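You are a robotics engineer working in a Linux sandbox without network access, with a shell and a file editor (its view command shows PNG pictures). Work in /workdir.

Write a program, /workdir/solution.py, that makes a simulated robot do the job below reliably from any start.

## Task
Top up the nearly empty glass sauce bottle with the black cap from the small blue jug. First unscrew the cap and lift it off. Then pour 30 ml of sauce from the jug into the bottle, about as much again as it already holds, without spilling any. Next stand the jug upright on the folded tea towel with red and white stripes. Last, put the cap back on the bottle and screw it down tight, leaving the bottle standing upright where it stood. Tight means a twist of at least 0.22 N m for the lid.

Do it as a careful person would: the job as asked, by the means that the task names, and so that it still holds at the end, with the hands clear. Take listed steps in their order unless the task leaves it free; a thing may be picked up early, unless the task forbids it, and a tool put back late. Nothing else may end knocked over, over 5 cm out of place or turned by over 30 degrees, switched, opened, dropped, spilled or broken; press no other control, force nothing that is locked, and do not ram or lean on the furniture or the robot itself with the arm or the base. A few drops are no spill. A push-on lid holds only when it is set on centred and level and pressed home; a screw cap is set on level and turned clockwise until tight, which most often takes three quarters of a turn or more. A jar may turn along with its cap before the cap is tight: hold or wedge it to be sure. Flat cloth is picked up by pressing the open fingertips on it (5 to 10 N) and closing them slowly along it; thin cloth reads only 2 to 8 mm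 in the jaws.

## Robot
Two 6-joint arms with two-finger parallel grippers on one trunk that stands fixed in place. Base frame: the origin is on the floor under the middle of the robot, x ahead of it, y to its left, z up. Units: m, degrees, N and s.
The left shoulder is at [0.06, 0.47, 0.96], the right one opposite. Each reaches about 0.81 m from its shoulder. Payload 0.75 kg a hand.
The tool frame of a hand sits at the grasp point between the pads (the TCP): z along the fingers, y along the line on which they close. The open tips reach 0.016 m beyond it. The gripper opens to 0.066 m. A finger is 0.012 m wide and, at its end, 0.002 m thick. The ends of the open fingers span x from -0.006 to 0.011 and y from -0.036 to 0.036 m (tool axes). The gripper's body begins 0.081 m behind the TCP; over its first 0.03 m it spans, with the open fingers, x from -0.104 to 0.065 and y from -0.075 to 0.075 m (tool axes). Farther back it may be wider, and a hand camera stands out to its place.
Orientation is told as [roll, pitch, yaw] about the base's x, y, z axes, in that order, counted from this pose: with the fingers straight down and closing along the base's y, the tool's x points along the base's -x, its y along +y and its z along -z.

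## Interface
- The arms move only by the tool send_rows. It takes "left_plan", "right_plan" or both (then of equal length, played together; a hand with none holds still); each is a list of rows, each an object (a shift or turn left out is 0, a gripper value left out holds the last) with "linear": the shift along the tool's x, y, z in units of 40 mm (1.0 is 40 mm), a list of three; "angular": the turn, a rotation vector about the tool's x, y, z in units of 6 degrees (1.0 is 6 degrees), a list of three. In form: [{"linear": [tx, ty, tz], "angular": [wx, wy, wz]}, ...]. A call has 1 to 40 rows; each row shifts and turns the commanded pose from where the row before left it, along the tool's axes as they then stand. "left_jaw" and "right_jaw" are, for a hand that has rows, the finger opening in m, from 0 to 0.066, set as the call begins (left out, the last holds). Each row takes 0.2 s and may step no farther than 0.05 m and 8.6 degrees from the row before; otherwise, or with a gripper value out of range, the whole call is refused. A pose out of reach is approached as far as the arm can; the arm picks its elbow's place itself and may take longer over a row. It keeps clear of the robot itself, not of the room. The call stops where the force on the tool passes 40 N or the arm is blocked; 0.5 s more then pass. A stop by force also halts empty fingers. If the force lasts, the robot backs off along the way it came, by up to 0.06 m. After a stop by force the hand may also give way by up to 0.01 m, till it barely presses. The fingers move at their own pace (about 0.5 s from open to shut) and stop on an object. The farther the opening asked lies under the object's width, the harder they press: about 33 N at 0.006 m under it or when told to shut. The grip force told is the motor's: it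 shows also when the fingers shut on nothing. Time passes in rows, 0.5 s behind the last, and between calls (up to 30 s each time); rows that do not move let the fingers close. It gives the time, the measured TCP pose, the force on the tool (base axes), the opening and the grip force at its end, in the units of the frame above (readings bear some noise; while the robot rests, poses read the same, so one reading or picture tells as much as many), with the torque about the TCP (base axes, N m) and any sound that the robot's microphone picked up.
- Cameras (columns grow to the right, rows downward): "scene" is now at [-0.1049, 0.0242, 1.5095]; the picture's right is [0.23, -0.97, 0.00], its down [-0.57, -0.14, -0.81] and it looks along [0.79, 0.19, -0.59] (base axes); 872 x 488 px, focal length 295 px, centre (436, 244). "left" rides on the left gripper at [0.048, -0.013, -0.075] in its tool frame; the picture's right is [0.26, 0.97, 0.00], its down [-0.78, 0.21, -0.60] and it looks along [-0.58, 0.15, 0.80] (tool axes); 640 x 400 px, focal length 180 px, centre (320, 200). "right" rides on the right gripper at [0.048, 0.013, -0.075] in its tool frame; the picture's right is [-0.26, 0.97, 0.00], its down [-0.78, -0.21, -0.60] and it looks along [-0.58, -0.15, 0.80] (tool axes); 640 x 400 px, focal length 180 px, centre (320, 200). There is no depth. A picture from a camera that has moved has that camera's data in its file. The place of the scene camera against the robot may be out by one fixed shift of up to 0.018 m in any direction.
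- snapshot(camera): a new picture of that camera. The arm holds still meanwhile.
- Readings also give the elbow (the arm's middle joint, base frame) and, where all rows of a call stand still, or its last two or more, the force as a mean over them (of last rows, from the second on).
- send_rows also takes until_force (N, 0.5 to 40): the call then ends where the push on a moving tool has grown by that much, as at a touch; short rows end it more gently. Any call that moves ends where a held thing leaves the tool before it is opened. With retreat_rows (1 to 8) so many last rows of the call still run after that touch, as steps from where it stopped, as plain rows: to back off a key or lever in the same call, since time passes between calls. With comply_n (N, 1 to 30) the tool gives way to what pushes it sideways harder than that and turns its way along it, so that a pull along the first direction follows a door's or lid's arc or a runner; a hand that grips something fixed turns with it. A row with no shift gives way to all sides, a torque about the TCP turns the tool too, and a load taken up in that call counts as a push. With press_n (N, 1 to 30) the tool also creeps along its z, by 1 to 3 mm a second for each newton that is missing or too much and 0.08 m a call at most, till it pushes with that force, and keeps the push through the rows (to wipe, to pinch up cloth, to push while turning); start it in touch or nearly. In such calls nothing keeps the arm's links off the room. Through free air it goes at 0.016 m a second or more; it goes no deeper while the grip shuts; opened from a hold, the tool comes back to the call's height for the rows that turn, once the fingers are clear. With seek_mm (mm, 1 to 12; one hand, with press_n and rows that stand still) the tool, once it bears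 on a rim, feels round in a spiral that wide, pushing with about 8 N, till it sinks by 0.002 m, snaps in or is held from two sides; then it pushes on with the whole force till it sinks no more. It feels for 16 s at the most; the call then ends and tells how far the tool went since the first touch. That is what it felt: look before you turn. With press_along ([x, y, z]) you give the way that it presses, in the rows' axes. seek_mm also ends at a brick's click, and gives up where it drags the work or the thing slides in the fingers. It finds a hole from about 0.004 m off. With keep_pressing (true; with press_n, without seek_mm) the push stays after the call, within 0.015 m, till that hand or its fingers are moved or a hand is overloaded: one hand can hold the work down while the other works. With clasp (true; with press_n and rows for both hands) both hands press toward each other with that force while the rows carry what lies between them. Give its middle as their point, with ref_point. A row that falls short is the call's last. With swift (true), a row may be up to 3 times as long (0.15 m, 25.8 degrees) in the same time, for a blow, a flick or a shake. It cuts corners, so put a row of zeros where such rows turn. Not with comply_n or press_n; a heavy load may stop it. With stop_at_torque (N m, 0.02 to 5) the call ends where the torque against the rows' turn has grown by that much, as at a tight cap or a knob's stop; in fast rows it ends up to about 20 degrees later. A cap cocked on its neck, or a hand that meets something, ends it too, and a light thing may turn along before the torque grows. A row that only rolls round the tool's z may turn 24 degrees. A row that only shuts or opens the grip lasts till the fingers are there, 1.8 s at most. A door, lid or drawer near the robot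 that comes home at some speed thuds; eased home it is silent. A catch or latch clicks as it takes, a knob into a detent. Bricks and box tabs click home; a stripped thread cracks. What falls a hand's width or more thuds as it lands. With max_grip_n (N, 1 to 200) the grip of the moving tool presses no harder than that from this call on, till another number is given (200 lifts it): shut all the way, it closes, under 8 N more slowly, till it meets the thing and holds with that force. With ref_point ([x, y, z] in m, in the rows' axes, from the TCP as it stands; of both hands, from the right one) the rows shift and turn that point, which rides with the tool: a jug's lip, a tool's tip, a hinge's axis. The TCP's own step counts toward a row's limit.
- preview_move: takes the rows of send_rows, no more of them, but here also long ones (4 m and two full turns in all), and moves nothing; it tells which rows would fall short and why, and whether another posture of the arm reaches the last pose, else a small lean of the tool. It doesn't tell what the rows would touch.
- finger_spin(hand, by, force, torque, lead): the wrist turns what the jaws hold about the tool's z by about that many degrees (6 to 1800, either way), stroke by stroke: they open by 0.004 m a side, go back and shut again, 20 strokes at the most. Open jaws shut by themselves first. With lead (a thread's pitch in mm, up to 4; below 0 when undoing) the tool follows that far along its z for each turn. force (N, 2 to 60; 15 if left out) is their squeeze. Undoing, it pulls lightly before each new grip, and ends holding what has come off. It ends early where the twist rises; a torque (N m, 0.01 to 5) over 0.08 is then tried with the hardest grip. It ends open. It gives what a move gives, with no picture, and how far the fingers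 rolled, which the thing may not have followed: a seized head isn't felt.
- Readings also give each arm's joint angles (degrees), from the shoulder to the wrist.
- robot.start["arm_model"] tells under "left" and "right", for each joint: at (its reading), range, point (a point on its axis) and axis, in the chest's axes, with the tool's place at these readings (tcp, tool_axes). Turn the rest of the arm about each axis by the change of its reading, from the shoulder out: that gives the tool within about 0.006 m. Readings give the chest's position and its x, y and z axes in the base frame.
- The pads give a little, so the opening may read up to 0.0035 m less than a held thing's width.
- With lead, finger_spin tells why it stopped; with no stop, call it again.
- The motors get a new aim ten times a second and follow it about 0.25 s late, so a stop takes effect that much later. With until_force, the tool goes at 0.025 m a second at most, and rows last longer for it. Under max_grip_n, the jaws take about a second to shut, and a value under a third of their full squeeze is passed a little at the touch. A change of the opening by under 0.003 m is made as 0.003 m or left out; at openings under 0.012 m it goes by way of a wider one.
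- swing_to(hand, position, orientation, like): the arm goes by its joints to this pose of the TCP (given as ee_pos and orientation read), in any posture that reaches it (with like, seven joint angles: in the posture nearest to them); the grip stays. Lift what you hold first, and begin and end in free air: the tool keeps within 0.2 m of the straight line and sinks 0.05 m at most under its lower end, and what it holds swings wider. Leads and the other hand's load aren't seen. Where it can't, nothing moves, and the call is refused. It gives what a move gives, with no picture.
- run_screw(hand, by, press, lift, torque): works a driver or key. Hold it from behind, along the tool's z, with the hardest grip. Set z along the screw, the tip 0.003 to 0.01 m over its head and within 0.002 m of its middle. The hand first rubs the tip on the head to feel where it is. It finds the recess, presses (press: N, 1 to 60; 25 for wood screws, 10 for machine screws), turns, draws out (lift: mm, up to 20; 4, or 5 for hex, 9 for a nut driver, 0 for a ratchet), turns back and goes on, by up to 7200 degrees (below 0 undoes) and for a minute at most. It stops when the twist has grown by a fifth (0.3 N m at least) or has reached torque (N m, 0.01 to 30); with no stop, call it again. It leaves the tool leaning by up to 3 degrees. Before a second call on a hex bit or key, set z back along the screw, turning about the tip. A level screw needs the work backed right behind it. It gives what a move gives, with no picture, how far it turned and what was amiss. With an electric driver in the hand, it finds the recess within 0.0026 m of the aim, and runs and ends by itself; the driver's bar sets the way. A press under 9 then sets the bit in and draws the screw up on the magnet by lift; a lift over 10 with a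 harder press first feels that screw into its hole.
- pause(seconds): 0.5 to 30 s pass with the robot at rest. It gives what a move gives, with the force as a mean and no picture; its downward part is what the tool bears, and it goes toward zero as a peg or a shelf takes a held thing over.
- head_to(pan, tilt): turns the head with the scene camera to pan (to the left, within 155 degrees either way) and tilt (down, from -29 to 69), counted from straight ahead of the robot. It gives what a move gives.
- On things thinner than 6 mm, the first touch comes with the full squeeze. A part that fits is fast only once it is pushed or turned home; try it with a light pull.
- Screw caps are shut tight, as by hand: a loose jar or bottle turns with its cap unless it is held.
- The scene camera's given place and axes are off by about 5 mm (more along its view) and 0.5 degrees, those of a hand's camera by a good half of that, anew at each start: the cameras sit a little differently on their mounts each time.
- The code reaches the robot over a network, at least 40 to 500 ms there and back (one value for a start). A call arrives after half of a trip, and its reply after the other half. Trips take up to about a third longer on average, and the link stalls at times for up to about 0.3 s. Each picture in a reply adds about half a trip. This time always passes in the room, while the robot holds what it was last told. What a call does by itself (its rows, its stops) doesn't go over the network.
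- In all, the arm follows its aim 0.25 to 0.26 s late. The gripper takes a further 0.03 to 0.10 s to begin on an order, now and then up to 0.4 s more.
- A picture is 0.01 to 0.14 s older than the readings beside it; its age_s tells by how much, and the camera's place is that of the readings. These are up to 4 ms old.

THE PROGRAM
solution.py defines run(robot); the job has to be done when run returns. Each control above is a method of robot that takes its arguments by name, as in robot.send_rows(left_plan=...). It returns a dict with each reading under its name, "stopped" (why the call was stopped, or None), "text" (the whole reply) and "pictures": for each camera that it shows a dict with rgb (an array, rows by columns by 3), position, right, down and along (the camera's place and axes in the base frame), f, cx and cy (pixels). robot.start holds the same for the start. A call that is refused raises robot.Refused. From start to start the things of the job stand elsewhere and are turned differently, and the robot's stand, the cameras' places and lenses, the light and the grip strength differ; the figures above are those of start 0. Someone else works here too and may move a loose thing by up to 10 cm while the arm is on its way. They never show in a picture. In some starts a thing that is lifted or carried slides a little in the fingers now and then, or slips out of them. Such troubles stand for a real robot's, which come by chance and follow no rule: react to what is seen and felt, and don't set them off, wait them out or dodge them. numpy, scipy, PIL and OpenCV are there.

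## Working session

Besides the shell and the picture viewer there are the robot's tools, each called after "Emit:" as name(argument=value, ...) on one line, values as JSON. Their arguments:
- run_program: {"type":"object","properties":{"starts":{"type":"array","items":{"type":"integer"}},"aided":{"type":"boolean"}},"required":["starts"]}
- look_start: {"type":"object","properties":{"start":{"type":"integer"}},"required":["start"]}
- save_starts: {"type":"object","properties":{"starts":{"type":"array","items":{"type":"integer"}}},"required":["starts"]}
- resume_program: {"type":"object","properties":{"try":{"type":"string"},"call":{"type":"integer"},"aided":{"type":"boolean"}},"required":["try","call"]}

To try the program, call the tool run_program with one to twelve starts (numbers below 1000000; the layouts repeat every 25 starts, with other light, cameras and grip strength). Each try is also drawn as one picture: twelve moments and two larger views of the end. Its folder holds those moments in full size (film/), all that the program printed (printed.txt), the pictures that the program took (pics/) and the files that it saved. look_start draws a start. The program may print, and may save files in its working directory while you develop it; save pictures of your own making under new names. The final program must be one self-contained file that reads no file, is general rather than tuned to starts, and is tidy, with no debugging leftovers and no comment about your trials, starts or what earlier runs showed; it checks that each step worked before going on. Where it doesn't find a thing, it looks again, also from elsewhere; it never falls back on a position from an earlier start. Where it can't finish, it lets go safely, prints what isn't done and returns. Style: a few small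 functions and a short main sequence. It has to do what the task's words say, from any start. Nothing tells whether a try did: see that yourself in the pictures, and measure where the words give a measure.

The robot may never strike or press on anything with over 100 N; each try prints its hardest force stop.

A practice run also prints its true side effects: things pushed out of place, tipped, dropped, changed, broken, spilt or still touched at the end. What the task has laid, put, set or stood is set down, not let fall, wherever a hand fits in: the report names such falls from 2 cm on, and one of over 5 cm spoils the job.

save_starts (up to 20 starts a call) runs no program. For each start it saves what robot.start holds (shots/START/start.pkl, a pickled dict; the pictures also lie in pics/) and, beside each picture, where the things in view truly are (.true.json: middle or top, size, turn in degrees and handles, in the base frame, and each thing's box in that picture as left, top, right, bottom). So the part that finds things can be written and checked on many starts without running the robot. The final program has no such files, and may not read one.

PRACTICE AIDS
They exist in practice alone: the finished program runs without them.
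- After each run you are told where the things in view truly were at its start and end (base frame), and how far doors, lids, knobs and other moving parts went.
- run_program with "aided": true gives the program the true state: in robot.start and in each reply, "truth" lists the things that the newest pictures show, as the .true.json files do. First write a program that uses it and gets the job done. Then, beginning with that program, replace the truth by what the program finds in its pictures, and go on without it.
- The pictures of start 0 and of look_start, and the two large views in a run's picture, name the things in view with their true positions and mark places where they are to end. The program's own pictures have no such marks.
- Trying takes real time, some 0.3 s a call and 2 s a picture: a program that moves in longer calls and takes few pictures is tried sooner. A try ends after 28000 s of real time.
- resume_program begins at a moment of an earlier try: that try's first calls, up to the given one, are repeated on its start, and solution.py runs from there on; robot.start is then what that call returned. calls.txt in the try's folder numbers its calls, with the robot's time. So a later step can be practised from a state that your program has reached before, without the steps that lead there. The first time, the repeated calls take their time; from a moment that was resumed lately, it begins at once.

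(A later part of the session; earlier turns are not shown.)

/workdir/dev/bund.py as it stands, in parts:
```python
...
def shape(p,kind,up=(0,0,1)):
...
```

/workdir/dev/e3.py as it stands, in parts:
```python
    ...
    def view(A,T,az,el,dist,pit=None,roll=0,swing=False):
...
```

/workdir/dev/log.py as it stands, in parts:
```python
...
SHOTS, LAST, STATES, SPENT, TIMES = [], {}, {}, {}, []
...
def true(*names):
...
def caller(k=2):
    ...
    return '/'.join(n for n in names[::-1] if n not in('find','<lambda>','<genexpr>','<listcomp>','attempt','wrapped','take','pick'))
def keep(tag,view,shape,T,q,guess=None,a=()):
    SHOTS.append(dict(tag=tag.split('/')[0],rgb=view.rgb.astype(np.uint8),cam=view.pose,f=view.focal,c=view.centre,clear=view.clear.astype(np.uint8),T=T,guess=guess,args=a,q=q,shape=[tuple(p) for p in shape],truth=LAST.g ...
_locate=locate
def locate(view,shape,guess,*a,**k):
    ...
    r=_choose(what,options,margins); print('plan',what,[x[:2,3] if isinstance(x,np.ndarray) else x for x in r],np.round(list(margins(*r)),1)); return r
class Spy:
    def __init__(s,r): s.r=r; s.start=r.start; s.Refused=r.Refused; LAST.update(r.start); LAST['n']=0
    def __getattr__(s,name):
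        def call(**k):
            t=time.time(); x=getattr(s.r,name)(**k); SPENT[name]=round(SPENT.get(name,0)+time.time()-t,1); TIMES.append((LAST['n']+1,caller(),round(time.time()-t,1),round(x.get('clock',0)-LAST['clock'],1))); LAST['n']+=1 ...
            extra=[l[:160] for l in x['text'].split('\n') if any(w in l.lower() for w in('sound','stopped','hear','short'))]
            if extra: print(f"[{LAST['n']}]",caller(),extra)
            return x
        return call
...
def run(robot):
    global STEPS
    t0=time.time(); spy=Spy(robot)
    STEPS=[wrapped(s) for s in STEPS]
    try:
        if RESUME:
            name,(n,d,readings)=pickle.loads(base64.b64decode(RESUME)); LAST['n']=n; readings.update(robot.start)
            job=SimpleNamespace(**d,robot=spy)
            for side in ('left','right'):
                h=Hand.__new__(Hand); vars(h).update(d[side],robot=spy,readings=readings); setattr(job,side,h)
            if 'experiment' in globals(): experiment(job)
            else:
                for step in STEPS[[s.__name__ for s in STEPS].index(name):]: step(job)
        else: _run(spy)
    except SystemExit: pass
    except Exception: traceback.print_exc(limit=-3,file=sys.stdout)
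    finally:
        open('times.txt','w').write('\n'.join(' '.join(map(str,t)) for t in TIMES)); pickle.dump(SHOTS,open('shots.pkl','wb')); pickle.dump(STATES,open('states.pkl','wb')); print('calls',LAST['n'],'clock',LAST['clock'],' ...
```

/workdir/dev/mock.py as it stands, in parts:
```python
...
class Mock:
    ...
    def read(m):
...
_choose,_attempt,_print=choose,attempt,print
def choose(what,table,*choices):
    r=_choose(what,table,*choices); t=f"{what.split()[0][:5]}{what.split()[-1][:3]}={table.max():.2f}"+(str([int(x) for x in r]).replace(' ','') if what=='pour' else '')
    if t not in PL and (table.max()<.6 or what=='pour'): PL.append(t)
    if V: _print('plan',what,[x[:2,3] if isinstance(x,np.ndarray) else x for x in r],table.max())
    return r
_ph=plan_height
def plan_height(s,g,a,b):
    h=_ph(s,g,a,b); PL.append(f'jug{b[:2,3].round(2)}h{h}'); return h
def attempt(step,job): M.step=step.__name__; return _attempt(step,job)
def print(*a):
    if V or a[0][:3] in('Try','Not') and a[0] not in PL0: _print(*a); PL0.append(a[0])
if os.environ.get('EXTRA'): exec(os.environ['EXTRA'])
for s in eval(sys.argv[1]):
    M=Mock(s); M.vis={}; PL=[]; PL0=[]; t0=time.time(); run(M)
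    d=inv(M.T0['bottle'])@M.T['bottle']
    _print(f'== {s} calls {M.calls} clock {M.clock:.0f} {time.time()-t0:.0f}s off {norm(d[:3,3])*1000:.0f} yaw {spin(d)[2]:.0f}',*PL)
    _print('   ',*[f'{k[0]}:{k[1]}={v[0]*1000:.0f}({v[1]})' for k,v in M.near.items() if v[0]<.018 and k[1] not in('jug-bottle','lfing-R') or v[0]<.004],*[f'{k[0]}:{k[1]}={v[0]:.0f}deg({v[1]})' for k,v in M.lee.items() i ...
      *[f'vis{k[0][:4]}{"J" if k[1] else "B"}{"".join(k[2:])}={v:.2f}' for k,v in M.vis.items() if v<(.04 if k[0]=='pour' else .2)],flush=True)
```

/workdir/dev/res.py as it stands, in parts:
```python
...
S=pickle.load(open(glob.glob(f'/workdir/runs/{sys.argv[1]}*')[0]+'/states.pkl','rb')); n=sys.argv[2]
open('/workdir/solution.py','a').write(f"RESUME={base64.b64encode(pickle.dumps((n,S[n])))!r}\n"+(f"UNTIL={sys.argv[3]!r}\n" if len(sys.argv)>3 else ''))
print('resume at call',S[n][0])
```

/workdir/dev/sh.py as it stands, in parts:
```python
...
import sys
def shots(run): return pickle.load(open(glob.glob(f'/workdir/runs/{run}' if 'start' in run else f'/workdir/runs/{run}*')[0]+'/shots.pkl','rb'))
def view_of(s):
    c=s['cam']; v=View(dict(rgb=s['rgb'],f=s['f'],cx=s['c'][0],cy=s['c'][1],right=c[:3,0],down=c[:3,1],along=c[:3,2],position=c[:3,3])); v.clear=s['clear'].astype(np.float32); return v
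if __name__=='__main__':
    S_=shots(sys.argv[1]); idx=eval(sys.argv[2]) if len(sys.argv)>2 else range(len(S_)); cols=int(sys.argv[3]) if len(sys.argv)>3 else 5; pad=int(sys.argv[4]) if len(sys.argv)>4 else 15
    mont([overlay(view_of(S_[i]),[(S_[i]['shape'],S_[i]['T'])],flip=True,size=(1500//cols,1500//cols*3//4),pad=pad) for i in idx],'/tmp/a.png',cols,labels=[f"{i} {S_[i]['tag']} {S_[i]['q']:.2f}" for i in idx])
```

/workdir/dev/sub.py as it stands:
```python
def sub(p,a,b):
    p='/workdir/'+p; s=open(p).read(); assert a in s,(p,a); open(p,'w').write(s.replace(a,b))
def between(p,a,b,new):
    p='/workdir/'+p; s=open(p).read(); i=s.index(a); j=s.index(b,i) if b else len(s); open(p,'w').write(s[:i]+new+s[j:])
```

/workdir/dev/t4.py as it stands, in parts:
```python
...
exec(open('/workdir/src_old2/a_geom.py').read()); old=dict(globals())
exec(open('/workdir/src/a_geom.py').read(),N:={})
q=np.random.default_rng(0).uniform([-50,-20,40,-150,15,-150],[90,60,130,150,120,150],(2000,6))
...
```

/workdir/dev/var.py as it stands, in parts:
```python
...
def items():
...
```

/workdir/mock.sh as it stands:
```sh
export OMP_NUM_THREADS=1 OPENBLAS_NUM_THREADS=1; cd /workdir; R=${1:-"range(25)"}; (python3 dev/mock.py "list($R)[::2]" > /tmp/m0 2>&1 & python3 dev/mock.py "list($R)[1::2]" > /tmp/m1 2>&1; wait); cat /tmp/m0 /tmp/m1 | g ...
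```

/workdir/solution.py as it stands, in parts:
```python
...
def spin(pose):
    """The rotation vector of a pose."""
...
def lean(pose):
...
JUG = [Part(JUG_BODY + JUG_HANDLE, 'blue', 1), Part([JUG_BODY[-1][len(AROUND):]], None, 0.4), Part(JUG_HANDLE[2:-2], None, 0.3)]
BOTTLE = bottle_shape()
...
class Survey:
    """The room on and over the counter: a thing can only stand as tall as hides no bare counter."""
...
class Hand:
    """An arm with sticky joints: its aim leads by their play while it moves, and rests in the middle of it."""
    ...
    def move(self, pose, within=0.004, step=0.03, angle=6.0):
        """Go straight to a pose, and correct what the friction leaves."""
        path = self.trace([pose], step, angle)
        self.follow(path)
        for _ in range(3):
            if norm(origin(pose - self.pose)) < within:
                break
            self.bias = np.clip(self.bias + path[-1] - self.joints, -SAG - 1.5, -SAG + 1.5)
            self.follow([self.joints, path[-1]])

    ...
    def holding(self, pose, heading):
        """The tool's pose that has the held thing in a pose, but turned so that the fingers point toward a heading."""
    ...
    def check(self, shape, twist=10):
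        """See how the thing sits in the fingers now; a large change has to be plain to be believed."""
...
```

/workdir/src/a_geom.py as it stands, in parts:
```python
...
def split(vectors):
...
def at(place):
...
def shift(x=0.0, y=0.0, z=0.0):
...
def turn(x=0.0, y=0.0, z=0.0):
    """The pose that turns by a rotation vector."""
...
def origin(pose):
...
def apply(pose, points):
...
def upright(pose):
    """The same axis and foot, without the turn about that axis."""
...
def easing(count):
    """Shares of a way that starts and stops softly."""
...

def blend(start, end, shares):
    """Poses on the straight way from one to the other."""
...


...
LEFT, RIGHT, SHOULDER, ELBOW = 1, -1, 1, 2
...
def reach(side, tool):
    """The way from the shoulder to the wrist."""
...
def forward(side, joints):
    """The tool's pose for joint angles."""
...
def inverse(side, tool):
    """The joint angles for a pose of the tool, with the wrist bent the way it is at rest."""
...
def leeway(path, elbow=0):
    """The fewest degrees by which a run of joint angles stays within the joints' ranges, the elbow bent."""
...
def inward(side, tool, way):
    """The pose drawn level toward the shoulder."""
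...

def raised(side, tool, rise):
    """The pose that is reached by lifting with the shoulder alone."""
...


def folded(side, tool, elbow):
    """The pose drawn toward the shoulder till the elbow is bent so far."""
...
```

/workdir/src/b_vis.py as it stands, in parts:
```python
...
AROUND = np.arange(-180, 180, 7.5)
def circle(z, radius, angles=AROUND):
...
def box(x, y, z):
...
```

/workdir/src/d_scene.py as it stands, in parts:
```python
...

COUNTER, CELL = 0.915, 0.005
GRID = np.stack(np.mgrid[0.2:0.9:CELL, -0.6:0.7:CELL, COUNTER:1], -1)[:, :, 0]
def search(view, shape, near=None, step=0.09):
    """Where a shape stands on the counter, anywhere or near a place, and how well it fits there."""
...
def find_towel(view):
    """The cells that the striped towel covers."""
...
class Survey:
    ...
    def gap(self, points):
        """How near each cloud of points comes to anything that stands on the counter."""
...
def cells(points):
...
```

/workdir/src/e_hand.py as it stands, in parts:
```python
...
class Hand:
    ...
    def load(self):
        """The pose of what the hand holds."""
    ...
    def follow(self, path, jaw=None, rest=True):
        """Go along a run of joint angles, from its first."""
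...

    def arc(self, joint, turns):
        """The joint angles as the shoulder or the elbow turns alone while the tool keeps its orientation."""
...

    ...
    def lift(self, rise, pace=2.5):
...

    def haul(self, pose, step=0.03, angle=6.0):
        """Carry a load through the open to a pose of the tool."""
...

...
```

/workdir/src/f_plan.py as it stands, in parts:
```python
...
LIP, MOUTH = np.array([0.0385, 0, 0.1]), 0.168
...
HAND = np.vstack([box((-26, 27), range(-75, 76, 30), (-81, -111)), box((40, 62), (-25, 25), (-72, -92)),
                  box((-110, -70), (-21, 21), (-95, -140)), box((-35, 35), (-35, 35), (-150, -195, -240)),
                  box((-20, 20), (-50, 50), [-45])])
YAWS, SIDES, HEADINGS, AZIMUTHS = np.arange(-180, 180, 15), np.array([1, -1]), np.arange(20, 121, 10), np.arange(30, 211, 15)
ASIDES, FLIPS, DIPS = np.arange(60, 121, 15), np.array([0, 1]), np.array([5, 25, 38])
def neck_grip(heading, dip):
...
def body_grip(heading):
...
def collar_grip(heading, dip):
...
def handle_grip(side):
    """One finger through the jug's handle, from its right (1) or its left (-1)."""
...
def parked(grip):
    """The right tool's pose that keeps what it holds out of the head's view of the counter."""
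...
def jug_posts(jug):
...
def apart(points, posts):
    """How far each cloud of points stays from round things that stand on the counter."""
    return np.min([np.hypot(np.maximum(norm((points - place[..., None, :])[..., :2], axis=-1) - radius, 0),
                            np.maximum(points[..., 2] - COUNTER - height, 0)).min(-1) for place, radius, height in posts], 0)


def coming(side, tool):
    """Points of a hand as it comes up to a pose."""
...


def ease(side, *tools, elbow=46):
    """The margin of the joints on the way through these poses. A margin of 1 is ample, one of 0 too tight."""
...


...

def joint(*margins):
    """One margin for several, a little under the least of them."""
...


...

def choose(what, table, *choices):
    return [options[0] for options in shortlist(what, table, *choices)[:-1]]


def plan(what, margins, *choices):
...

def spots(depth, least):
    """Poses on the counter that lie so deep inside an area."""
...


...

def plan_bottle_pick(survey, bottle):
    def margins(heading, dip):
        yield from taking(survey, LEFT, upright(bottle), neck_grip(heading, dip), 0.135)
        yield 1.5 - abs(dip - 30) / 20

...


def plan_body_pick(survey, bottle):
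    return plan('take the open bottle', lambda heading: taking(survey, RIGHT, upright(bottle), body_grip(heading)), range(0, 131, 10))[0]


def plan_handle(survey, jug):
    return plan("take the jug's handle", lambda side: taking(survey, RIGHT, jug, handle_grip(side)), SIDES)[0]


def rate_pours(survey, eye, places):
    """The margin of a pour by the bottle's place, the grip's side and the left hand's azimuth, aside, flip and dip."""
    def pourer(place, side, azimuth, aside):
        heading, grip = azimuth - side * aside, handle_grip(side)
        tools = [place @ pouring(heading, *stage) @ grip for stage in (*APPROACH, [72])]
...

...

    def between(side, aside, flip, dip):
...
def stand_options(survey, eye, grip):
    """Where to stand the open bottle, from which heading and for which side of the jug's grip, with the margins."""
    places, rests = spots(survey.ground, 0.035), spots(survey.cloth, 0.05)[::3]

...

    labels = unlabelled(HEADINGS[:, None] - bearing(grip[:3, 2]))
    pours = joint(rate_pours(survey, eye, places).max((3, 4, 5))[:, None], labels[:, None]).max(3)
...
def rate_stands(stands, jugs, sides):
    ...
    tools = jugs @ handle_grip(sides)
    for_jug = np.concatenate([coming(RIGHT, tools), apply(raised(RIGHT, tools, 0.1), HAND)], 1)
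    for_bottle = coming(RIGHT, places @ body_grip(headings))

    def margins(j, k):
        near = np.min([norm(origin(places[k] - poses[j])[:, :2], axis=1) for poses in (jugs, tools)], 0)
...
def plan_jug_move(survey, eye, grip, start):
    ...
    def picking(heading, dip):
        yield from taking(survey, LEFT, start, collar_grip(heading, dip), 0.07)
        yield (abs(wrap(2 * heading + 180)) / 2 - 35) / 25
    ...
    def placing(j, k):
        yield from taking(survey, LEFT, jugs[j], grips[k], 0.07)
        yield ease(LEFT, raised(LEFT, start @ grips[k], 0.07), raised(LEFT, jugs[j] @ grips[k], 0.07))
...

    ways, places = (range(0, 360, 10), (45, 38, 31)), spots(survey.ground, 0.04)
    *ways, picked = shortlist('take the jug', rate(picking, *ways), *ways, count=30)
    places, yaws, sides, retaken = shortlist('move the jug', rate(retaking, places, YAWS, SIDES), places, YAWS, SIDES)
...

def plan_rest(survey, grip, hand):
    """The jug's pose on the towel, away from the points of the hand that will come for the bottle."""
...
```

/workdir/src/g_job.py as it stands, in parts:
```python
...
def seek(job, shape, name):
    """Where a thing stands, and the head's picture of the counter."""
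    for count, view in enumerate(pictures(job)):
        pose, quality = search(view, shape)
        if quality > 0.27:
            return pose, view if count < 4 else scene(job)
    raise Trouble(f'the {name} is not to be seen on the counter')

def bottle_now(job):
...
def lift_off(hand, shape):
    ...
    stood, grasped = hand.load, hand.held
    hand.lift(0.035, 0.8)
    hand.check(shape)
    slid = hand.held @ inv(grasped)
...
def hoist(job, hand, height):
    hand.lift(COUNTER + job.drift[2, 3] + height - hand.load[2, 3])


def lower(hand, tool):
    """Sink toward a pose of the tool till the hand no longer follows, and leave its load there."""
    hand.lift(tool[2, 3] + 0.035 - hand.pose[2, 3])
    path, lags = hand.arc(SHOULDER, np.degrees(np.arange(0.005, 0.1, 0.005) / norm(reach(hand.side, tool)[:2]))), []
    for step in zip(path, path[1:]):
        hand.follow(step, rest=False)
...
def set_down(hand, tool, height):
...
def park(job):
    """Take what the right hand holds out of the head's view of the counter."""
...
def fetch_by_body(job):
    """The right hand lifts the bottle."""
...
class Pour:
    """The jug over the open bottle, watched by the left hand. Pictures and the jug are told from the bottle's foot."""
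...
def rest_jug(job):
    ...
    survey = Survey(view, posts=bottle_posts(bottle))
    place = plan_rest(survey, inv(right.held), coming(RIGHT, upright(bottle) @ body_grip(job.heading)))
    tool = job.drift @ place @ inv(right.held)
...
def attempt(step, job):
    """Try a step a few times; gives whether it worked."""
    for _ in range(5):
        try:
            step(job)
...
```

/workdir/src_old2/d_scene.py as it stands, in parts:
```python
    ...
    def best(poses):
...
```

```bash
cd /workdir; python3 - <<'E'
import sys; sys.path.insert(0,'dev')
from sub import *
between('src/a_geom.py','def raised(','def folded(','''def raised(side, tool, rise, first=0.035):
    """The pose lifted: by the shoulder alone at first and when the arm is stretched, else straight up."""
    x, y, z = split(reach(side, tool))
    span = x * x + y * y + z * z
    out = np.minimum(span - (z + np.minimum(rise, first)) ** 2, np.maximum(span, 0.525 ** 2) - (z + rise) ** 2)
    return shift(z=rise) @ inward(side, tool, np.hypot(x, y) - np.sqrt(np.maximum(out, 0.01)))


''')
between('src/e_hand.py','    def arc(','    def haul(','''    def climb(self, poses):
        self.follow(inverse(self.side, np.concatenate([[self.pose], poses])))

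    def stair(self, pose):
        """Stretch or fold the arm one joint at a time, as their friction together would read as a push."""
        turns = inverse(self.side, pose) - self.joints
        if abs(turns[ELBOW]) > 3:
            for joint in (SHOULDER, ELBOW) if turns[ELBOW] > 0 else (ELBOW, SHOULDER):
                swung = forward(self.side, self.joints + np.outer(steps(0, turns[joint], 2.5), np.arange(6) == joint))
                self.climb(at(reach(self.side, swung) - reach(self.side, self.pose)) @ self.pose)

''')
sub('src/a_geom.py','def blend(','''def steps(start, end, pace):
    """Numbers that go softly from one to the other, about a pace apart at most."""
    return start + (end - start) * easing(int(1.5 * abs(end - start) / pace) + 2)


def blend(''')
sub('src/g_job.py',"    hand.lift(0.035, 0.8)\n","    hand.climb(raised(hand.side, hand.pose, steps(0, 0.035, 0.006)))\n")
sub('src/g_job.py',"    hand.lift(COUNTER + job.drift[2, 3] + height - hand.load[2, 3])\n","""    rise = COUNTER + job.drift[2, 3] + height - hand.load[2, 3]
    if rise > 0.01:
        hand.climb(raised(hand.side, hand.pose, steps(0, rise, 0.018), 0))
""")
between('src/g_job.py',"    hand.lift(tool[2, 3] + 0.035","    for step in zip(path","""    hand.climb(raised(hand.side, tool, steps((hand.pose - tool)[2, 3], 0.035, 0.018)))
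    path, lags = inverse(hand.side, raised(hand.side, hand.pose, np.arange(0, -0.1, -0.005))), []
""")
# plans
between('src/f_plan.py','def ease(','def joint(','''def rising(side, thing, grip, body):
    """Points of a thing as a hand lifts it."""
    return np.concatenate([apply(raised(side, thing @ grip, rise) @ inv(grip), body) for rise in (0, 0.035, 0.075, 0.11)], -2)


def ease(side, *tools, elbow=46):
    """The margin of the joints on the way through these poses. A margin of 1 is ample, one of 0 too tight."""
    tools = np.broadcast_arrays(*tools)
    ways = [blend(start, end, np.array([0.25, 0.5, 0.75, 1])) for start, end in zip(tools, tools[1:])]
    return (leeway(inverse(side, np.concatenate([tools[:1], *ways])), elbow) + 4) / 13


def taking(survey, side, thing, grip, body, rise=0.22):
    """The margins for a hand to come up to a thing and lift it, and for the right hand to carry it aside."""
    tool = thing @ grip
    yield 4 * ease(side, tool)
    yield 0.03 + survey.gap(coming(side, tool) + [0, 0, 0.012]) / 0.05
    yield 0.1 + survey.gap(rising(side, thing, grip, body)) / 0.035
    yield ease(side, tool @ shift(z=-0.085), tool, raised(side, tool, rise), *[parked(grip)] * (side == RIGHT))


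''')
sub('src/f_plan.py',"YAWS, SIDES,","""BOTTLE_GIRTH, JUG_GIRTH = circle(25, 24, AROUND[::6]), np.vstack([circle(30, 37, AROUND[::6]), box([-55, -72], [0], [40, 80])])
YAWS, SIDES,""")
sub('src/f_plan.py',"neck_grip(heading, dip), 0.135)","neck_grip(heading, dip), BOTTLE_GIRTH, 0.135)")
between('src/f_plan.py','def plan_body_pick','def rate_pours','''def plan_body_pick(survey, bottle):
    def margins(heading):
        return taking(survey, RIGHT, upright(bottle), body_grip(heading), BOTTLE_GIRTH)

    return plan('take the open bottle', margins, range(0, 131, 10))[0]


def plan_handle(survey, jug):
    return plan("take the jug's handle", lambda side: taking(survey, RIGHT, jug, handle_grip(side), JUG_GIRTH), SIDES)[0]


''')
between('src/f_plan.py','def spots(','def plan_bottle_pick','''def spots(survey, least):
    """Poses that lie so deep inside the bare counter, and those inside the towel."""
    places, ground, cloth = (layer[:100:4, :180:4] for layer in (GRID, survey.ground, survey.cloth))
    return at(places[ground > least]), at(places[cloth > least] + [0, 0, TOWEL])


def footing(depth, spot):
    return (depth[cells(origin(spot))] - 0.029) / 0.035


''')
between('src/f_plan.py',"    places, rests = spots(","    labels = unl",'''    places, rests = np.concatenate(spots(survey, 0.035)), spots(survey, 0.05)[1][::3]

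    def margins(place, heading):
        yield from taking(survey, RIGHT, place, body_grip(heading), BOTTLE_GIRTH)
        yield np.maximum(footing(survey.ground, place), np.minimum(footing(survey.cloth, place), 0.3))
        sweep = around(place, body_grip(heading), BOTTLE_GIRTH)
        yield np.max([0 * heading] + [apart(sweep, [(origin(rest), 0.045, 0.12)]) for rest in rests], 0) / 0.05

''')
sub('src/f_plan.py','def ease(','''def around(thing, grip, body):
    """Points of the right hand as it comes for a thing, and of the thing as it is lifted."""
    return np.concatenate([coming(RIGHT, thing @ grip), rising(RIGHT, thing, grip, body)], -2)


def ease(''')
between('src/f_plan.py',"    for_jug = np.conc","    def margins(j, k):","""    for_jug, for_bottle = around(jugs, handle_grip(sides), JUG_GIRTH), around(places, body_grip(headings), BOTTLE_GIRTH)

""")
sub('src/f_plan.py',"collar_grip(heading, dip), 0.07)","collar_grip(heading, dip), JUG_GIRTH, 0.165)")
sub('src/f_plan.py',"handle_grip(side))\n        yield footing(survey, place)","handle_grip(side), JUG_GIRTH)\n        yield footing(survey.ground, place)")
sub('src/f_plan.py',"jugs[j], grips[k], 0.07)","jugs[j], grips[k], JUG_GIRTH, 0.165)")
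sub('src/f_plan.py',"spots(survey.ground, 0.04)\n","spots(survey, 0.04)[0]\n")
between('src/f_plan.py',"def plan_rest(","",'''def plan_rest(survey, grip, sweep):
    """The jug's pose on the towel, away from the points of the hand that will come for the bottle."""
    def margins(place, yaw):
        yield from taking(survey, RIGHT, place @ turn(z=yaw), grip, JUG_GIRTH)
        yield footing(survey.cloth, place)
        yield apart(sweep, jug_posts(place @ turn(z=yaw))) / 0.05

    place, yaw = plan('stand the jug on the towel', margins, spots(survey, 0.045)[1], YAWS)
    return place @ turn(z=yaw)


def plan_anywhere(survey, side, grip):
    """A pose on the bare counter for what a hand holds."""
    def margins(place, yaw):
        yield from taking(survey, side, place @ turn(z=yaw), grip, JUG_GIRTH)
        yield footing(survey.ground, place)

    place, yaw = plan('put a thing down', margins, spots(survey, 0.04)[0], YAWS)
    return place @ turn(z=yaw)
''')
sub('src/g_job.py',"coming(RIGHT, upright(bottle) @ body_grip(job.heading))","around(upright(bottle), body_grip(job.heading), BOTTLE_GIRTH)")
sub('src/d_scene.py',"COUNTER, CELL = 0.915, 0.005","COUNTER, TOWEL, CELL = 0.915, 0.017, 0.005")
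sub('src/g_job.py',"""        pose, quality = search(view, shape)
""","""        pose, quality = search(view, shape)
        if find_towel(view)[cells(origin(pose))]:
            pose, quality = best([(pose, quality), search(view, shape, origin(pose) + [0, 0, TOWEL])])
""")
sub('src/f_plan.py',"sweep = around(","swept = around("); sub('src/f_plan.py',"apart(sweep,","apart(swept,"); sub('src/f_plan.py',"grip, sweep):","grip, swept):")
E
grep -n "\.lift(\|\.arc(\|\.bend(" src/*.py; time ./mock.sh | cut -c1-500 | sed -E 's/(takehan|standtow|takebot)=0.[4-9][0-9] ?//g'
```

```text
== 0  22s off 4 yaw -0 movejug=0.24 jug[0.48 0.06]h0.165 standbot=0.28 pourpou=0.62[90,75,1,38] 
    lift_bottle:bottle-jug=14(hoist/climb7) stand_bottle:bottle-towel=1(set_down/lower66) pour:R-bottle=15(grasp/take/move78) screw_on:bottle-towel=1(lift_off/climb130)
== 2  25s off 4 yaw 80 movejug=0.26 jug[0.34 0.04]h0.165 standbot=0.51 pourpou=0.59[105,90,1,38] pourpou=0.64[105,90,1,38]
== 4  25s off 4 yaw 100 movejug=0.32 jug[0.36 0.02]h0.065 standbot=0.36 pourpou=0.50[105,90,1,38] pourpou=0.51[105,90,1,38] 
== 6  26s off 5 yaw 110 movejug=0.25 jug[0.34 0.12]h0.065 standbot=0.25 pourpou=0.35[75,60,0,5]
    move_jug:L-stamp=17(set_down/lower33)
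== 8  22s off 4 yaw -0 movejug=0.37 jug[0.36 0.06]h0.165 standbot=0.50 pourpou=0.61[105,90,1,38] pourpou=0.63[105,90,1,38]
== 10  23s off 3 yaw 70 takebot=0.09 movejug=0.07 jug[0.34 0.02]h0.165 standbot=0.43 pourpou=0.47[105,90,1,38]
    visliftBlift_off=0.18
== 12  25s off 4 yaw 30 movejug=0.15 jug[ 0.52 -0.02]h0.165 standbot=0.26 pourpou=0.42[120,90,1,25] 
    stand_bottle:bottle-towel=1(set_down/lower65) pour:R-bottle=5(grasp/take/move76) screw_on:bottle-towel=2(lift_off/climb126)
== 14  25s off 4 yaw 90 movejug=0.35 jug[0.34 0.02]h0.165 standbot=0.44 pourpou=0.59[105,90,1,38] 
== 16  29s off 3 yaw 0 movejug=0.19 jug[0.32 0.18]h0.165 standbot=0.30 pourpou=0.41[105,105,1,38]
== 18  31s off 3 yaw 70 movejug=0.24 jug[0.34 0.02]h0.165 standbot=0.42 pourpou=0.61[105,90,1,38] pourpou=0.63[105,90,1,38]
    visliftBlift_off=0.19
== 20  29s off 4 yaw 0 movejug=0.18 jug[0.4 0.1]h0.165 standbot=0.37 pourpou=0.46[105,90,1,38] pourpou=0.47[105,90,1,38] 
== 22  29s off 4 yaw 0 movejug=0.32 jug[0.34 0.12]h0.165 standbot=0.31 pourpou=0.34[105,60,1,38] pourpou=0.37[105,60,0,5]
    move_jug:L-stamp=18(set_down/lower33)
== 24  23s off 4 yaw -0 movejug=0.17 jug[ 0.54 -0.02]h0.165 standbot=0.26 pourpou=0.42[105,90,0,5] 
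    stand_bottle:bottle-towel=1(set_down/lower66) pour:R-bottle=2(grasp/take/move78) screw_on:bottle-towel=2(lift_off/climb128) move_jug:lboth=-7deg(set_down/lower37)
== 1  23s off 4 yaw -0 movejug=0.19 jug[0.36 0.12]h0.165 standbot=0.28 pourpou=0.55[105,90,1,38] pourpou=0.59[105,90,1,38]
    stand_bottle:bottle-towel=1(set_down/lower68) screw_on:bottle-towel=2(lift_off/climb128)
== 3  26s off 4 yaw 30 movejug=0.21 jug[0.34 0.18]h0.065 standbot=0.23 pourpou=0.34[75,60,0,5] 
    stand_bottle:bottle-towel=1(set_down/lower64) pour:rfing-towel=11(grasp/take/move76) screw_on:bottle-towel=2(lift_off/climb126)
== 5  24s off 3 yaw -0 movejug=0.21 jug[0.36 0.12]h0.165 standbot=0.27 pourpou=0.49[105,90,1,38] pourpou=0.51[105,90,1,38] 
    stand_bottle:bottle-towel=1(set_down/lower65) screw_on:bottle-towel=1(lift_off/climb125)
== 7  23s off 4 yaw 0 movejug=0.28 jug[0.36 0.14]h0.165 standbot=0.31 pourpou=0.41[105,105,1,38]
== 9  20s off 4 yaw 70 movejug=0.27 jug[0.54 0.04]h0.165 standbot=0.33 pourpou=0.38[90,60,0,5] 
    pour:R-towel=9(grasp/take/move76)
== 11  22s off 4 yaw -60 movejug=0.30 jug[0.34 0.12]h0.165 standbot=0.36 pourpou=0.40[105,75,1,25] pourpou=0.47[105,90,0,5]
    pour:jug-towel=14(lift_off/climb80)
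== 13  19s off 4 yaw -0 movejug=0.28 jug[0.42 0.12]h0.165 standbot=0.33 pourpou=0.40[105,105,1,38] 
== 15  23s off 5 yaw 10 movejug=0.22 jug[0.36 0.1 ]h0.165 standbot=0.23 pourpou=0.29[150,120,0,38] 
    stand_bottle:bottle-towel=1(set_down/lower65) screw_on:bottle-towel=1(lift_off/climb124) vispourJalign=0.01 vispourJsecond=0.02
== 17  27s off 4 yaw 0 movejug=0.22 jug[0.36 0.04]h0.165 standbot=0.42 pourpou=0.65[105,90,1,38] pourpou=0.67[105,90,1,38]
    move_jug:lfing-stamp=14(set_down/lower/let_go/move40)
== 19  34s off 4 yaw -0 movejug=0.27 jug[0.54 0.08]h0.065 standbot=0.28 pourpou=0.64[105,90,1,38]
    stand_bottle:bottle-towel=1(set_down/lower66) screw_on:bottle-towel=2(lift_off/climb130)
== 21  30s off 4 yaw 20 takebot=0.37 movejug=0.29 jug[0.46 0.18]h0.165 standbot=0.38 pourpou=0.42[120,105,0,5] pourpou=0.43[120,105,0,5]
    lift_bottle:bottle-jug=12(hoist/climb7) pour:R-towel=9(grasp/take/move76)
== 23  28s off 4 yaw -0 movejug=0.24 jug[0.54 0.08]h0.165 standbot=0.44 pourpou=0.56[105,90,1,38]
    move_jug:lboth=-6deg(set_down/lower37)
real	5m32.816s
user	10m19.803s
sys	0m5.511s
```

```bash
cd /workdir; python3 - <<'E'
import sys; sys.path.insert(0,'dev')
from sub import *
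between('src/f_plan.py','    return np.min([np.hypot(np.maximum(norm((points','def coming(','''    ways = [(points - place[..., None, :], radius, height) for place, radius, height in posts]
    return np.min([np.hypot(np.maximum(norm(way[..., :2], axis=-1) - radius, 0), np.maximum(way[..., 2] - height, 0)).min(-1)
                   for way, radius, height in ways], 0)


''')
sub('src/f_plan.py',"box((-110, -70), (-21, 21), (-95, -140))","box((-110, -65), (-21, 21), (-88, -135))")
between('dev/log.py',"def keep(","_locate=locate","""SF=open('shots.pkl','wb'); TRACE=[]
def keep(tag,view,shape,T,q,guess=None,a=()):
    SHOTS.append(0); pickle.dump(dict(tag=tag.split('/')[0],n=LAST['n'],png=cv2.imencode('.png',view.rgb.astype(np.uint8))[1],cam=view.pose,f=view.focal,c=view.centre,clear=np.packbits(view.clear.astype(np.uint8)),T=T,guess=guess,args=a,q=q,shape=[tuple(p) for p in shape],truth=LAST.get('truth'),readings={k:v for k,v in LAST.items() if k[:5] in('left_','right')}),SF); SF.flush()
def nums(k,*names):
    f=sys._getframe(k+1); return {a:np.round(b,1).tolist() for a,b in f.f_locals.items() if a in names}
""")
between('dev/log.py',"def choose(","class Spy","""def choose(what,table,*choices):
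    r=_choose(what,table,*choices); print('plan',what,[x[:2,3] if isinstance(x,np.ndarray) else int(x) for x in r],round(table.max(),2)); return r
_withdraw=withdraw
def withdraw(job):
    a=nums(1,'touch','rim','sunk','resisted'); _withdraw(job); print(f"[{LAST['n']}] withdraw",a,'capped',job.capped,'turned',round(job.turned),true())
_relax=Hand.relax
def relax(self):
    print(f"[{LAST['n']}]",caller(),nums(1,'touch','rim','sunk'),(np.array(sys._getframe(1).f_locals.get('lags',[]))*1000).round().astype(int),LAST[self.name+'_ft_force']); _relax(self)
Hand.relax=relax
_twist=twist
def twist(job,to,**k):
    r=_twist(job,to,**k); print(f"[{LAST['n']}] twist",r[0],round(r[1]),LAST['left_moment']); return r
_gauge=gauge
def gauge(view,bottle,about):
    r=_gauge(view,bottle,about); me=sys._getframe(1).f_locals['self']; print(f"[{LAST['n']}] #{len(SHOTS)} gauge {r:.1f}",nums(1,'tilt','error','missing'),'lean',round(lean(me.jug),1),'lip',(apply(turn(z=-me.heading)@me.jug,LIP)*1000).round(1),true('hot sauce bottle','cream jug')); keep('gauge',view,BOTTLE[1:],bottle,0,me.jug); return r
_align=Pour.align
def align(self,*a):
    b=self.jug; _align(self,*a); print(f"[{LAST['n']}] aligned lip",*[(apply(turn(z=-self.heading)@j,LIP)*1000).round(1) for j in(b,self.jug)],spin(turn(z=-self.heading)@self.jug).round(),true('hot sauce bottle','cream jug'))
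Pour.align=align
_look=Pour.look
def look(self,lookout=None):
    v=_look(self,lookout)
    if lookout is not None: keep('stereo',v,JUG,self.jug,0,inv(upright(self.bottle))@self.bottle)
    return v
Pour.look=look
_best=best
def best(fits):
    fits=list(fits); r=_best(fits)
    if sys._getframe(1).f_code.co_name=='align': print('  stereo',np.round([q for _,q in fits],2),(np.array([apply(T,LIP)-apply(r[0],LIP) for T,_ in fits])*1000).round().astype(int)[:,:2].tolist())
    return r
""")
sub('dev/log.py',"            if extra: print","            TRACE.append(dict(n=LAST['n'],name=name,who=caller(),args={a:b for a,b in k.items() if 'plan' not in a},**{a:b for a,b in x.items() if a not in('pictures','text')}))\n            if extra: print")
sub('dev/log.py',"pickle.dump(SHOTS,open('shots.pkl','wb'));","pickle.dump(TRACE,open('trace.pkl','wb'));")
sub('dev/log.py',"'cpu',round(time.process_time()),","'cpu',round(time.process_time()),'MB',__import__('resource').getrusage(0).ru_maxrss//1000,")
between('dev/sh.py',"def shots(","def view_of","""def shots(run):
    f=open(glob.glob(f'/workdir/runs/{run}' if 'start' in run else f'/workdir/runs/{run}*')[0]+'/shots.pkl','rb'); out=[]
    while f.peek(1):
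        s=pickle.load(f)
        if isinstance(s,list): return s
        s['rgb']=cv2.imdecode(s.pop('png'),1); s['clear']=np.unpackbits(s['clear']).reshape(s['rgb'].shape[:2]); out.append(s)
    return out
""")
E
cat > dev/z1.py <<'E'

def stand_simple(job):
    """stand"""
    right = job.right
    fetch_by_body(job)
    park(job)
    right.check(bottle_now(job))
    job.jug, view = seek(job, JUG, 'jug')
    places, headings, _, m = stand_options(Survey(view), job.left.eye, inv(right.held))
    job.heading = headings[0]; print('stand', origin(places[0]), headings[0], m[0])
    set_down(right, right.holding(job.drift @ places[0], job.heading), 0.2)
    print(true())
STEPS = [lift_bottle, unscrew, stand_simple, screw_on, return_bottle]
E
sed -i 's/for _ in range(5):\n        try/X/' src/g_job.py; ./mk.sh log z1; python3 - <<'E'
s=open('/workdir/solution.py').read(); a="    for _ in range(5):\n        try:"; assert a in s; open('/workdir/solution.py','w').write(s.replace(a,"    for _ in range(3):\n        try:"))
E
export OMP_NUM_THREADS=1 OPENBLAS_NUM_THREADS=1; EXTRA="$(cat dev/z1.py | sed 's/print(true())//')" python3 dev/mock.py "[3]"; EXTRA="" python3 dev/mock.py "[24]"; (while true; do echo $(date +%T) $(free -m | sed -n 2p) $(ps -eo rss,comm --sort=-rss | sed -n 2,4p); sleep 20; done > /tmp/mem.log 2>&1 &)
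```

```text
== 3 calls 107 clock 375 11s off 4 yaw 30
    stand_simple:bottle-towel=1(set_down/lower40) screw_on:bottle-towel=2(fetch_by_body/lift_off/climb54)
== 24 calls 181 clock 623 35s off 4 yaw -0 movejug=0.17 jug[ 0.54 -0.02]h0.165 standbot=0.26 pourpou=0.42[105,90,0,5] standtow=0.54
    stand_bottle:bottle-towel=1(set_down/lower66) pour:R-bottle=2(fetch_jug/grasp/take/move78) screw_on:bottle-towel=2(fetch_by_body/lift_off/climb128) move_jug:lboth=-7deg(set_down/lower37)
```

Emit:
run_program(starts=[0,1,3,5,10,12,14,16,17,18,21,24], aided=true)

```text
start 0: the program ran to its end; ended at 425 s after 126 calls; force stops 0; side effects: bottle was pushed out of place; bottle is still touched; picture: runs/031_start0/film.png
truly, at the start (base frame, m): hot sauce bottle middle [0.542, 0.097, 0.999], turned 124.0 degrees; cream jug middle [0.482, 0.187, 0.965], turned 180.0 degrees; folded tea towel middle [0.366, -0.09, 0.923], turned 151.0 degrees; lid middle [0.542, 0.097, 1.078], turned 124.0 degrees; empty seltzer can middle [0.368, 0.485, 0.976], turned -90.0 degrees; empty seltzer can middle [0.368, 0.4, 0.976], turned -90.0 degrees; empty seltzer can middle [0.368, 0.57, 0.976], turned -90.0 degrees; date stamp middle [0.378, 0.247, 0.954], turned -90.0 degrees; can crusher ram middle [0.628, 0.45, 1.134], slid to -0.0 (shut 0.0, open 0.126); label card middle [0.538, 0.277, 0.916], turned 0.0 degrees; can crusher lever middle [0.675, 0.406, 1.301], turned to -0.0 degrees (shut 0.0, open 115.0)
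truly, at the end (base frame, m): hot sauce bottle middle [0.275, 0.072, 1.127], turned 85.0 degrees; cream jug middle [0.482, 0.187, 0.965], turned 180.0 degrees; folded tea towel middle [0.366, -0.09, 0.923], turned 151.0 degrees; lid middle [0.257, 0.103, 1.198], turned -89.0 degrees; date stamp middle [0.378, 0.247, 0.954], turned -90.0 degrees; empty seltzer can middle [0.368, 0.4, 0.976], turned -90.0 degrees; label card middle [0.538, 0.277, 0.916], turned 0.0 degrees; empty carton middle [0.7, 0.05, 1.032], turned -90.0 degrees; returns cupboard drawer middle [0.489, 0.17, 0.751], slid to 0.0 (shut 0.0, open 0.42); empty seltzer can middle [0.368, 0.485, 0.976], turned -90.0 degrees
truly, parts that move: can crusher ram slides from 0 (shut) to 126 (open) mm: -0 at the start, -0 to -0 on the way, -0 at the end; can crusher lever turns from 0 (shut) to 115 (open) degrees: -0 at the start, -0 to -0 on the way, -0 at the end; returns cupboard drawer slides from 0 (shut) to 420 (open) mm: 0 at the start, 0 to 0 on the way, 0 at the end
dy/grasp q0.31 [-5  7  4] [ 1  0 -1] 
[78] #17 screw_on/fetch_by_body/grasp q0.25 [ 0  1 -1] [0 0 1] 
[82] screw_on/fetch_by_body/grasp right grip 0.0452 hot s[332  75 999]y-2.0t0 cream[482 187 965]y180.0t0 lid[ 300  469 1150]y-86.0t1
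[84] #18 screw_on/fetch_by_body/lift_off/check q0.30 [ 0  0 -2] [0 0 0] 
[93] #19 screw_on/seat_cap/offer/check q0.22 [ 4 -4 -4] [ 3 -3  0] 
[96] #20 screw_on/seat_cap q0.37 [ 1 -8  7] [ 1 -1  2] 
[101] #21 screw_on/seat_cap q0.37 [-1 -1  0] [0 0 0] 
[103] #22 screw_on/seat_cap q0.38 [-1  0 -1] [0 0 0] 
[106] screw_on/seat_cap {'touch': -3.9, 'rim': -3.0, 'sunk': 7.0} [] [6.2, -13.4, 15.1]
[108] screw_on/seat_cap/let_go left grip 0.0476 hot s[ 276   71 1125]y86.0t27 cream[482 187 965]y180.0t0 lid[ 257  104 1198]y-173.0t27
[112] #23 screw_on/grip_cap/offer/check q0.23 [ -1 -11  -2] [-3  2  3] 
[113] #24 screw_on/grip_cap/approach q0.32 [-3 -9 14] [3 2 1] 
[116] #25 screw_on/grip_cap q0.31 [ 0 -3 -1] [-2 -1  2] 
[118] #26 screw_on/grip_cap q0.32 [ 0  0 -1] [0 0 1] 
[122] screw_on/grip_cap left grip 0.0284 hot s[ 277   71 1125]y86.0t27 cream[482 187 965]y180.0t0 lid[ 258  103 1198]y-173.0t27
[123] #27 screw_on/grip_cap/check q0.31 [ 1  0 -1] [ 1 -1 -2] 
[125] screw_on/tighten/twist/twist/roll/send ['stopped in row 7 (left hand): the torque grew by the amount asked; the commanded pose is now the measured one']
[125] twist True 272 [-0.28, -0.23, 0.05]
[126] screw_on/tighten/twist/twist/roll/send ['stopped in row 3 (left hand): the torque grew by the amount asked; the commanded pose is now the measured one']
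[126] twist True 3 [-0.19, -0.38, -0.42]
Traceback (most recent call last):
numpy._core._exceptions._UFuncOutputCastingError: Cannot cast ufunc 'multiply' output from dtype('float64') to dtype('bool') with casting rule 'same_kind'
calls 126 clock 424.9 real 1124 {'snapshot': 73.7, 'send_rows': 938.9} cpu 85 MB 219 02:59:54

start 1: the program ran to its end; ended at 397 s after 119 calls; force stops 0; side effects: bottle was pushed out of place; bottle is still touched; picture: runs/031_start1/film.png
truly, at the start (base frame, m): hot sauce bottle middle [0.551, 0.11, 0.999], turned -127.0 degrees; cream jug middle [0.482, 0.248, 0.965], turned 180.0 degrees; folded tea towel middle [0.448, -0.057, 0.923], turned 110.0 degrees; lid middle [0.551, 0.11, 1.078], turned -127.0 degrees; empty seltzer can middle [0.368, 0.55, 0.976], turned -90.0 degrees; empty seltzer can middle [0.368, 0.635, 0.976], turned -90.0 degrees; date stamp middle [0.378, 0.308, 0.954], turned -90.0 degrees; empty seltzer can middle [0.368, 0.72, 0.976], turned -90.0 degrees; can crusher ram middle [0.628, 0.6, 1.134], slid to -0.0 (shut 0.0, open 0.126); label card middle [0.538, 0.338, 0.916], turned 0.0 degrees; can crusher lever middle [0.675, 0.556, 1.301], turned to -0.0 degrees (shut 0.0, open 115.0)
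truly, at the end (base frame, m): hot sauce bottle middle [0.273, 0.083, 1.119], turned 134.0 degrees; cream jug middle [0.482, 0.248, 0.965], turned 180.0 degrees; folded tea towel middle [0.448, -0.057, 0.923], turned 110.0 degrees; lid middle [0.251, 0.115, 1.188], turned 1.0 degrees; date stamp middle [0.378, 0.308, 0.954], turned -90.0 degrees; label card middle [0.538, 0.338, 0.916], turned 0.0 degrees; empty carton middle [0.7, 0.085, 1.032], turned -90.0 degrees
truly, parts that move: can crusher ram slides from 0 (shut) to 126 (open) mm: -0 at the start, -0 to -0 on the way, -0 at the end; can crusher lever turns from 0 (shut) to 115 (open) degrees: -0 at the start, -0 to -0 on the way, -0 at the end; returns cupboard drawer slides from 0 (shut) to 420 (open) mm: 0 at the start, 0 to 0 on the way, 0 at the end
70] #16 screw_on/fetch_by_body/grasp q0.32 [ 6 -3  1] [ 0  0 -2] 
[72] #17 screw_on/fetch_by_body/grasp q0.29 [1 1 1] [0 0 0] 
[76] screw_on/fetch_by_body/grasp right grip 0.046 hot s[340  64 999]y66.0t0 cream[482 248 965]y180.0t0 lid[ 296  473 1152]y-1.0t3
[78] #18 screw_on/fetch_by_body/lift_off/check q0.32 [1 0 1] [0 0 0] 
[84] #19 screw_on/seat_cap/offer/check q0.31 [-1 -2 -1] [ 2 -1 -3] 
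[89] #20 screw_on/seat_cap q0.37 [-12   7   0] [-1  2  5] 
[91] #21 screw_on/seat_cap q0.37 [2 0 0] [0 0 1] 
[93] #22 screw_on/seat_cap q0.39 [1 0 0] [0 0 0] 
[99] screw_on/seat_cap {'touch': -4.3, 'rim': -4.2, 'sunk': 11.3} [] [5.6, -14.8, 13.7]
[101] screw_on/seat_cap/let_go left grip 0.0481 hot s[ 274   82 1118]y137.0t29 cream[482 248 965]y180.0t0 lid[ 250  114 1190]y-95.0t29
[105] #23 screw_on/grip_cap/offer/check q0.32 [ 0 -1  0] [1 0 0] 
[106] #24 screw_on/grip_cap/approach q0.33 [-14   6  -1] [0 0 1] 
[109] #25 screw_on/grip_cap q0.33 [0 1 0] [-1  0  0] 
[111] #26 screw_on/grip_cap q0.33 [ 2 -1  1] [0 0 1] 
[115] screw_on/grip_cap left grip 0.0286 hot s[ 274   82 1117]y137.0t29 cream[482 248 965]y180.0t0 lid[ 250  114 1189]y-95.0t29
[116] #27 screw_on/grip_cap/check q0.32 [1 0 0] [0 0 1] 
[118] screw_on/tighten/twist/twist/roll/send ['stopped in row 7 (left hand): the torque grew by the amount asked; the commanded pose is now the measured one']
[118] twist True 273 [0.05, -0.1, 0.01]
[119] screw_on/tighten/twist/twist/roll/send ['stopped in row 3 (left hand): the torque grew by the amount asked; the commanded pose is now the measured one']
[119] twist True 3 [0.18, -0.26, -0.38]
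Traceback (most recent call last):
numpy._core._exceptions._UFuncOutputCastingError: Cannot cast ufunc 'multiply' output from dtype('float64') to dtype('bool') with casting rule 'same_kind'
calls 119 clock 396.6 real 1136 {'snapshot': 60.4, 'send_rows': 926.9} cpu 95 MB 219 02:58:47

start 3: the program ran to its end; ended at 479 s after 135 calls; force stops 0; side effects: bottle was pushed out of place; bottle is still touched; picture: runs/031_start3/film.png
truly, at the start (base frame, m): hot sauce bottle middle [0.571, 0.138, 0.999], turned -119.0 degrees; cream jug middle [0.34, 0.187, 0.965], turned -86.0 degrees; folded tea towel middle [0.401, -0.012, 0.923], turned -97.0 degrees; lid middle [0.571, 0.138, 1.078], turned -119.0 degrees; empty seltzer can middle [0.368, 0.55, 0.976], turned -90.0 degrees; date stamp middle [0.344, 0.34, 0.954], turned -90.0 degrees; empty seltzer can middle [0.368, 0.635, 0.976], turned -90.0 degrees; empty seltzer can middle [0.368, 0.72, 0.976], turned -90.0 degrees; label card middle [0.504, 0.37, 0.916], turned 0.0 degrees; can crusher ram middle [0.628, 0.6, 1.134], slid to -0.0 (shut 0.0, open 0.126); can crusher lever middle [0.675, 0.556, 1.301], turned to -0.0 degrees (shut 0.0, open 115.0)
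truly, at the end (base frame, m): hot sauce bottle middle [0.271, 0.086, 1.117], turned -114.0 degrees; cream jug middle [0.34, 0.187, 0.965], turned -86.0 degrees; folded tea towel middle [0.401, -0.012, 0.923], turned -97.0 degrees; lid middle [0.25, 0.116, 1.187], turned 71.0 degrees; date stamp middle [0.344, 0.34, 0.954], turned -90.0 degrees; label card middle [0.504, 0.37, 0.916], turned 0.0 degrees; empty carton middle [0.7, 0.085, 1.032], turned -90.0 degrees
truly, parts that move: can crusher ram slides from 0 (shut) to 126 (open) mm: -0 at the start, -0 to -0 on the way, -0 at the end; can crusher lever turns from 0 (shut) to 115 (open) degrees: -0 at the start, -0 to -0 on the way, -0 at the end; returns cupboard drawer slides from 0 (shut) to 420 (open) mm: 0 at the start, 0 to 0 on the way, 0 at the end
 q0.30 [21 -8  7] [ 0 -2 -4] 
[92] #24 screw_on/fetch_by_body/grasp q0.39 [ 0  1 -2] [0 0 0] 
[95] screw_on/fetch_by_body/grasp right grip 0.0458 hot s[ 331  -26 1016]y-124.0t0 cream[340 187 965]y-86.0t0 lid[ 300  470 1148]y75.0t1
[97] #25 screw_on/fetch_by_body/lift_off/check q0.33 [-1  0 -3] [ 0  0 -4] 
[104] #26 screw_on/seat_cap/offer/check q0.28 [ 0 -1 -2] [ 3 -2 -4] 
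[107] #27 screw_on/seat_cap q0.30 [-7  8  0] [-3 -1  1] 
[110] #28 screw_on/seat_cap q0.27 [0 1 0] [0 0 0] 
[112] #29 screw_on/seat_cap q0.28 [0 0 0] [0 0 0] 
[115] screw_on/seat_cap {'touch': -3.6, 'rim': -1.6, 'sunk': 6.8} [] [2.8, -11.9, 16.2]
[117] screw_on/seat_cap/let_go left grip 0.0483 hot s[ 274   84 1112]y-111.0t29 cream[340 187 965]y-86.0t0 lid[ 252  117 1185]y-11.0t29
[121] #30 screw_on/grip_cap/offer/check q0.27 [ 0 -1  0] [ 4 -1 -2] 
[122] #31 screw_on/grip_cap/approach q0.23 [-12  13   4] [ 0  1 -3] 
[125] #32 screw_on/grip_cap q0.24 [ 2 -1  2] [-1 -1  3] 
[127] #33 screw_on/grip_cap q0.23 [1 0 0] [0 0 0] 
[131] screw_on/grip_cap left grip 0.0287 hot s[ 273   84 1115]y-111.0t28 cream[340 187 965]y-86.0t0 lid[ 252  117 1188]y-11.0t28
[132] #34 screw_on/grip_cap/check q0.25 [ 0 -2  0] [-2  1 -1] 
[134] screw_on/tighten/twist/twist/roll/send ['stopped in row 7 (left hand): the torque grew by the amount asked; the commanded pose is now the measured one']
[134] twist True 272 [-0.13, -0.14, -0.21]
[135] screw_on/tighten/twist/twist/roll/send ['stopped in row 3 (left hand): the torque grew by the amount asked; the commanded pose is now the measured one']
[135] twist True 4 [-0.35, -0.49, -0.43]
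Traceback (most recent call last):
numpy._core._exceptions._UFuncOutputCastingError: Cannot cast ufunc 'multiply' output from dtype('float64') to dtype('bool') with casting rule 'same_kind'
calls 135 clock 479.2 real 1390 {'snapshot': 86.3, 'send_rows': 1155.8} cpu 106 MB 213 02:57:51

start 5: the program ran to its end; ended at 376 s after 126 calls; force stops 0; side effects: bottle was pushed out of place; bottle is still touched; picture: runs/031_start5/film.png
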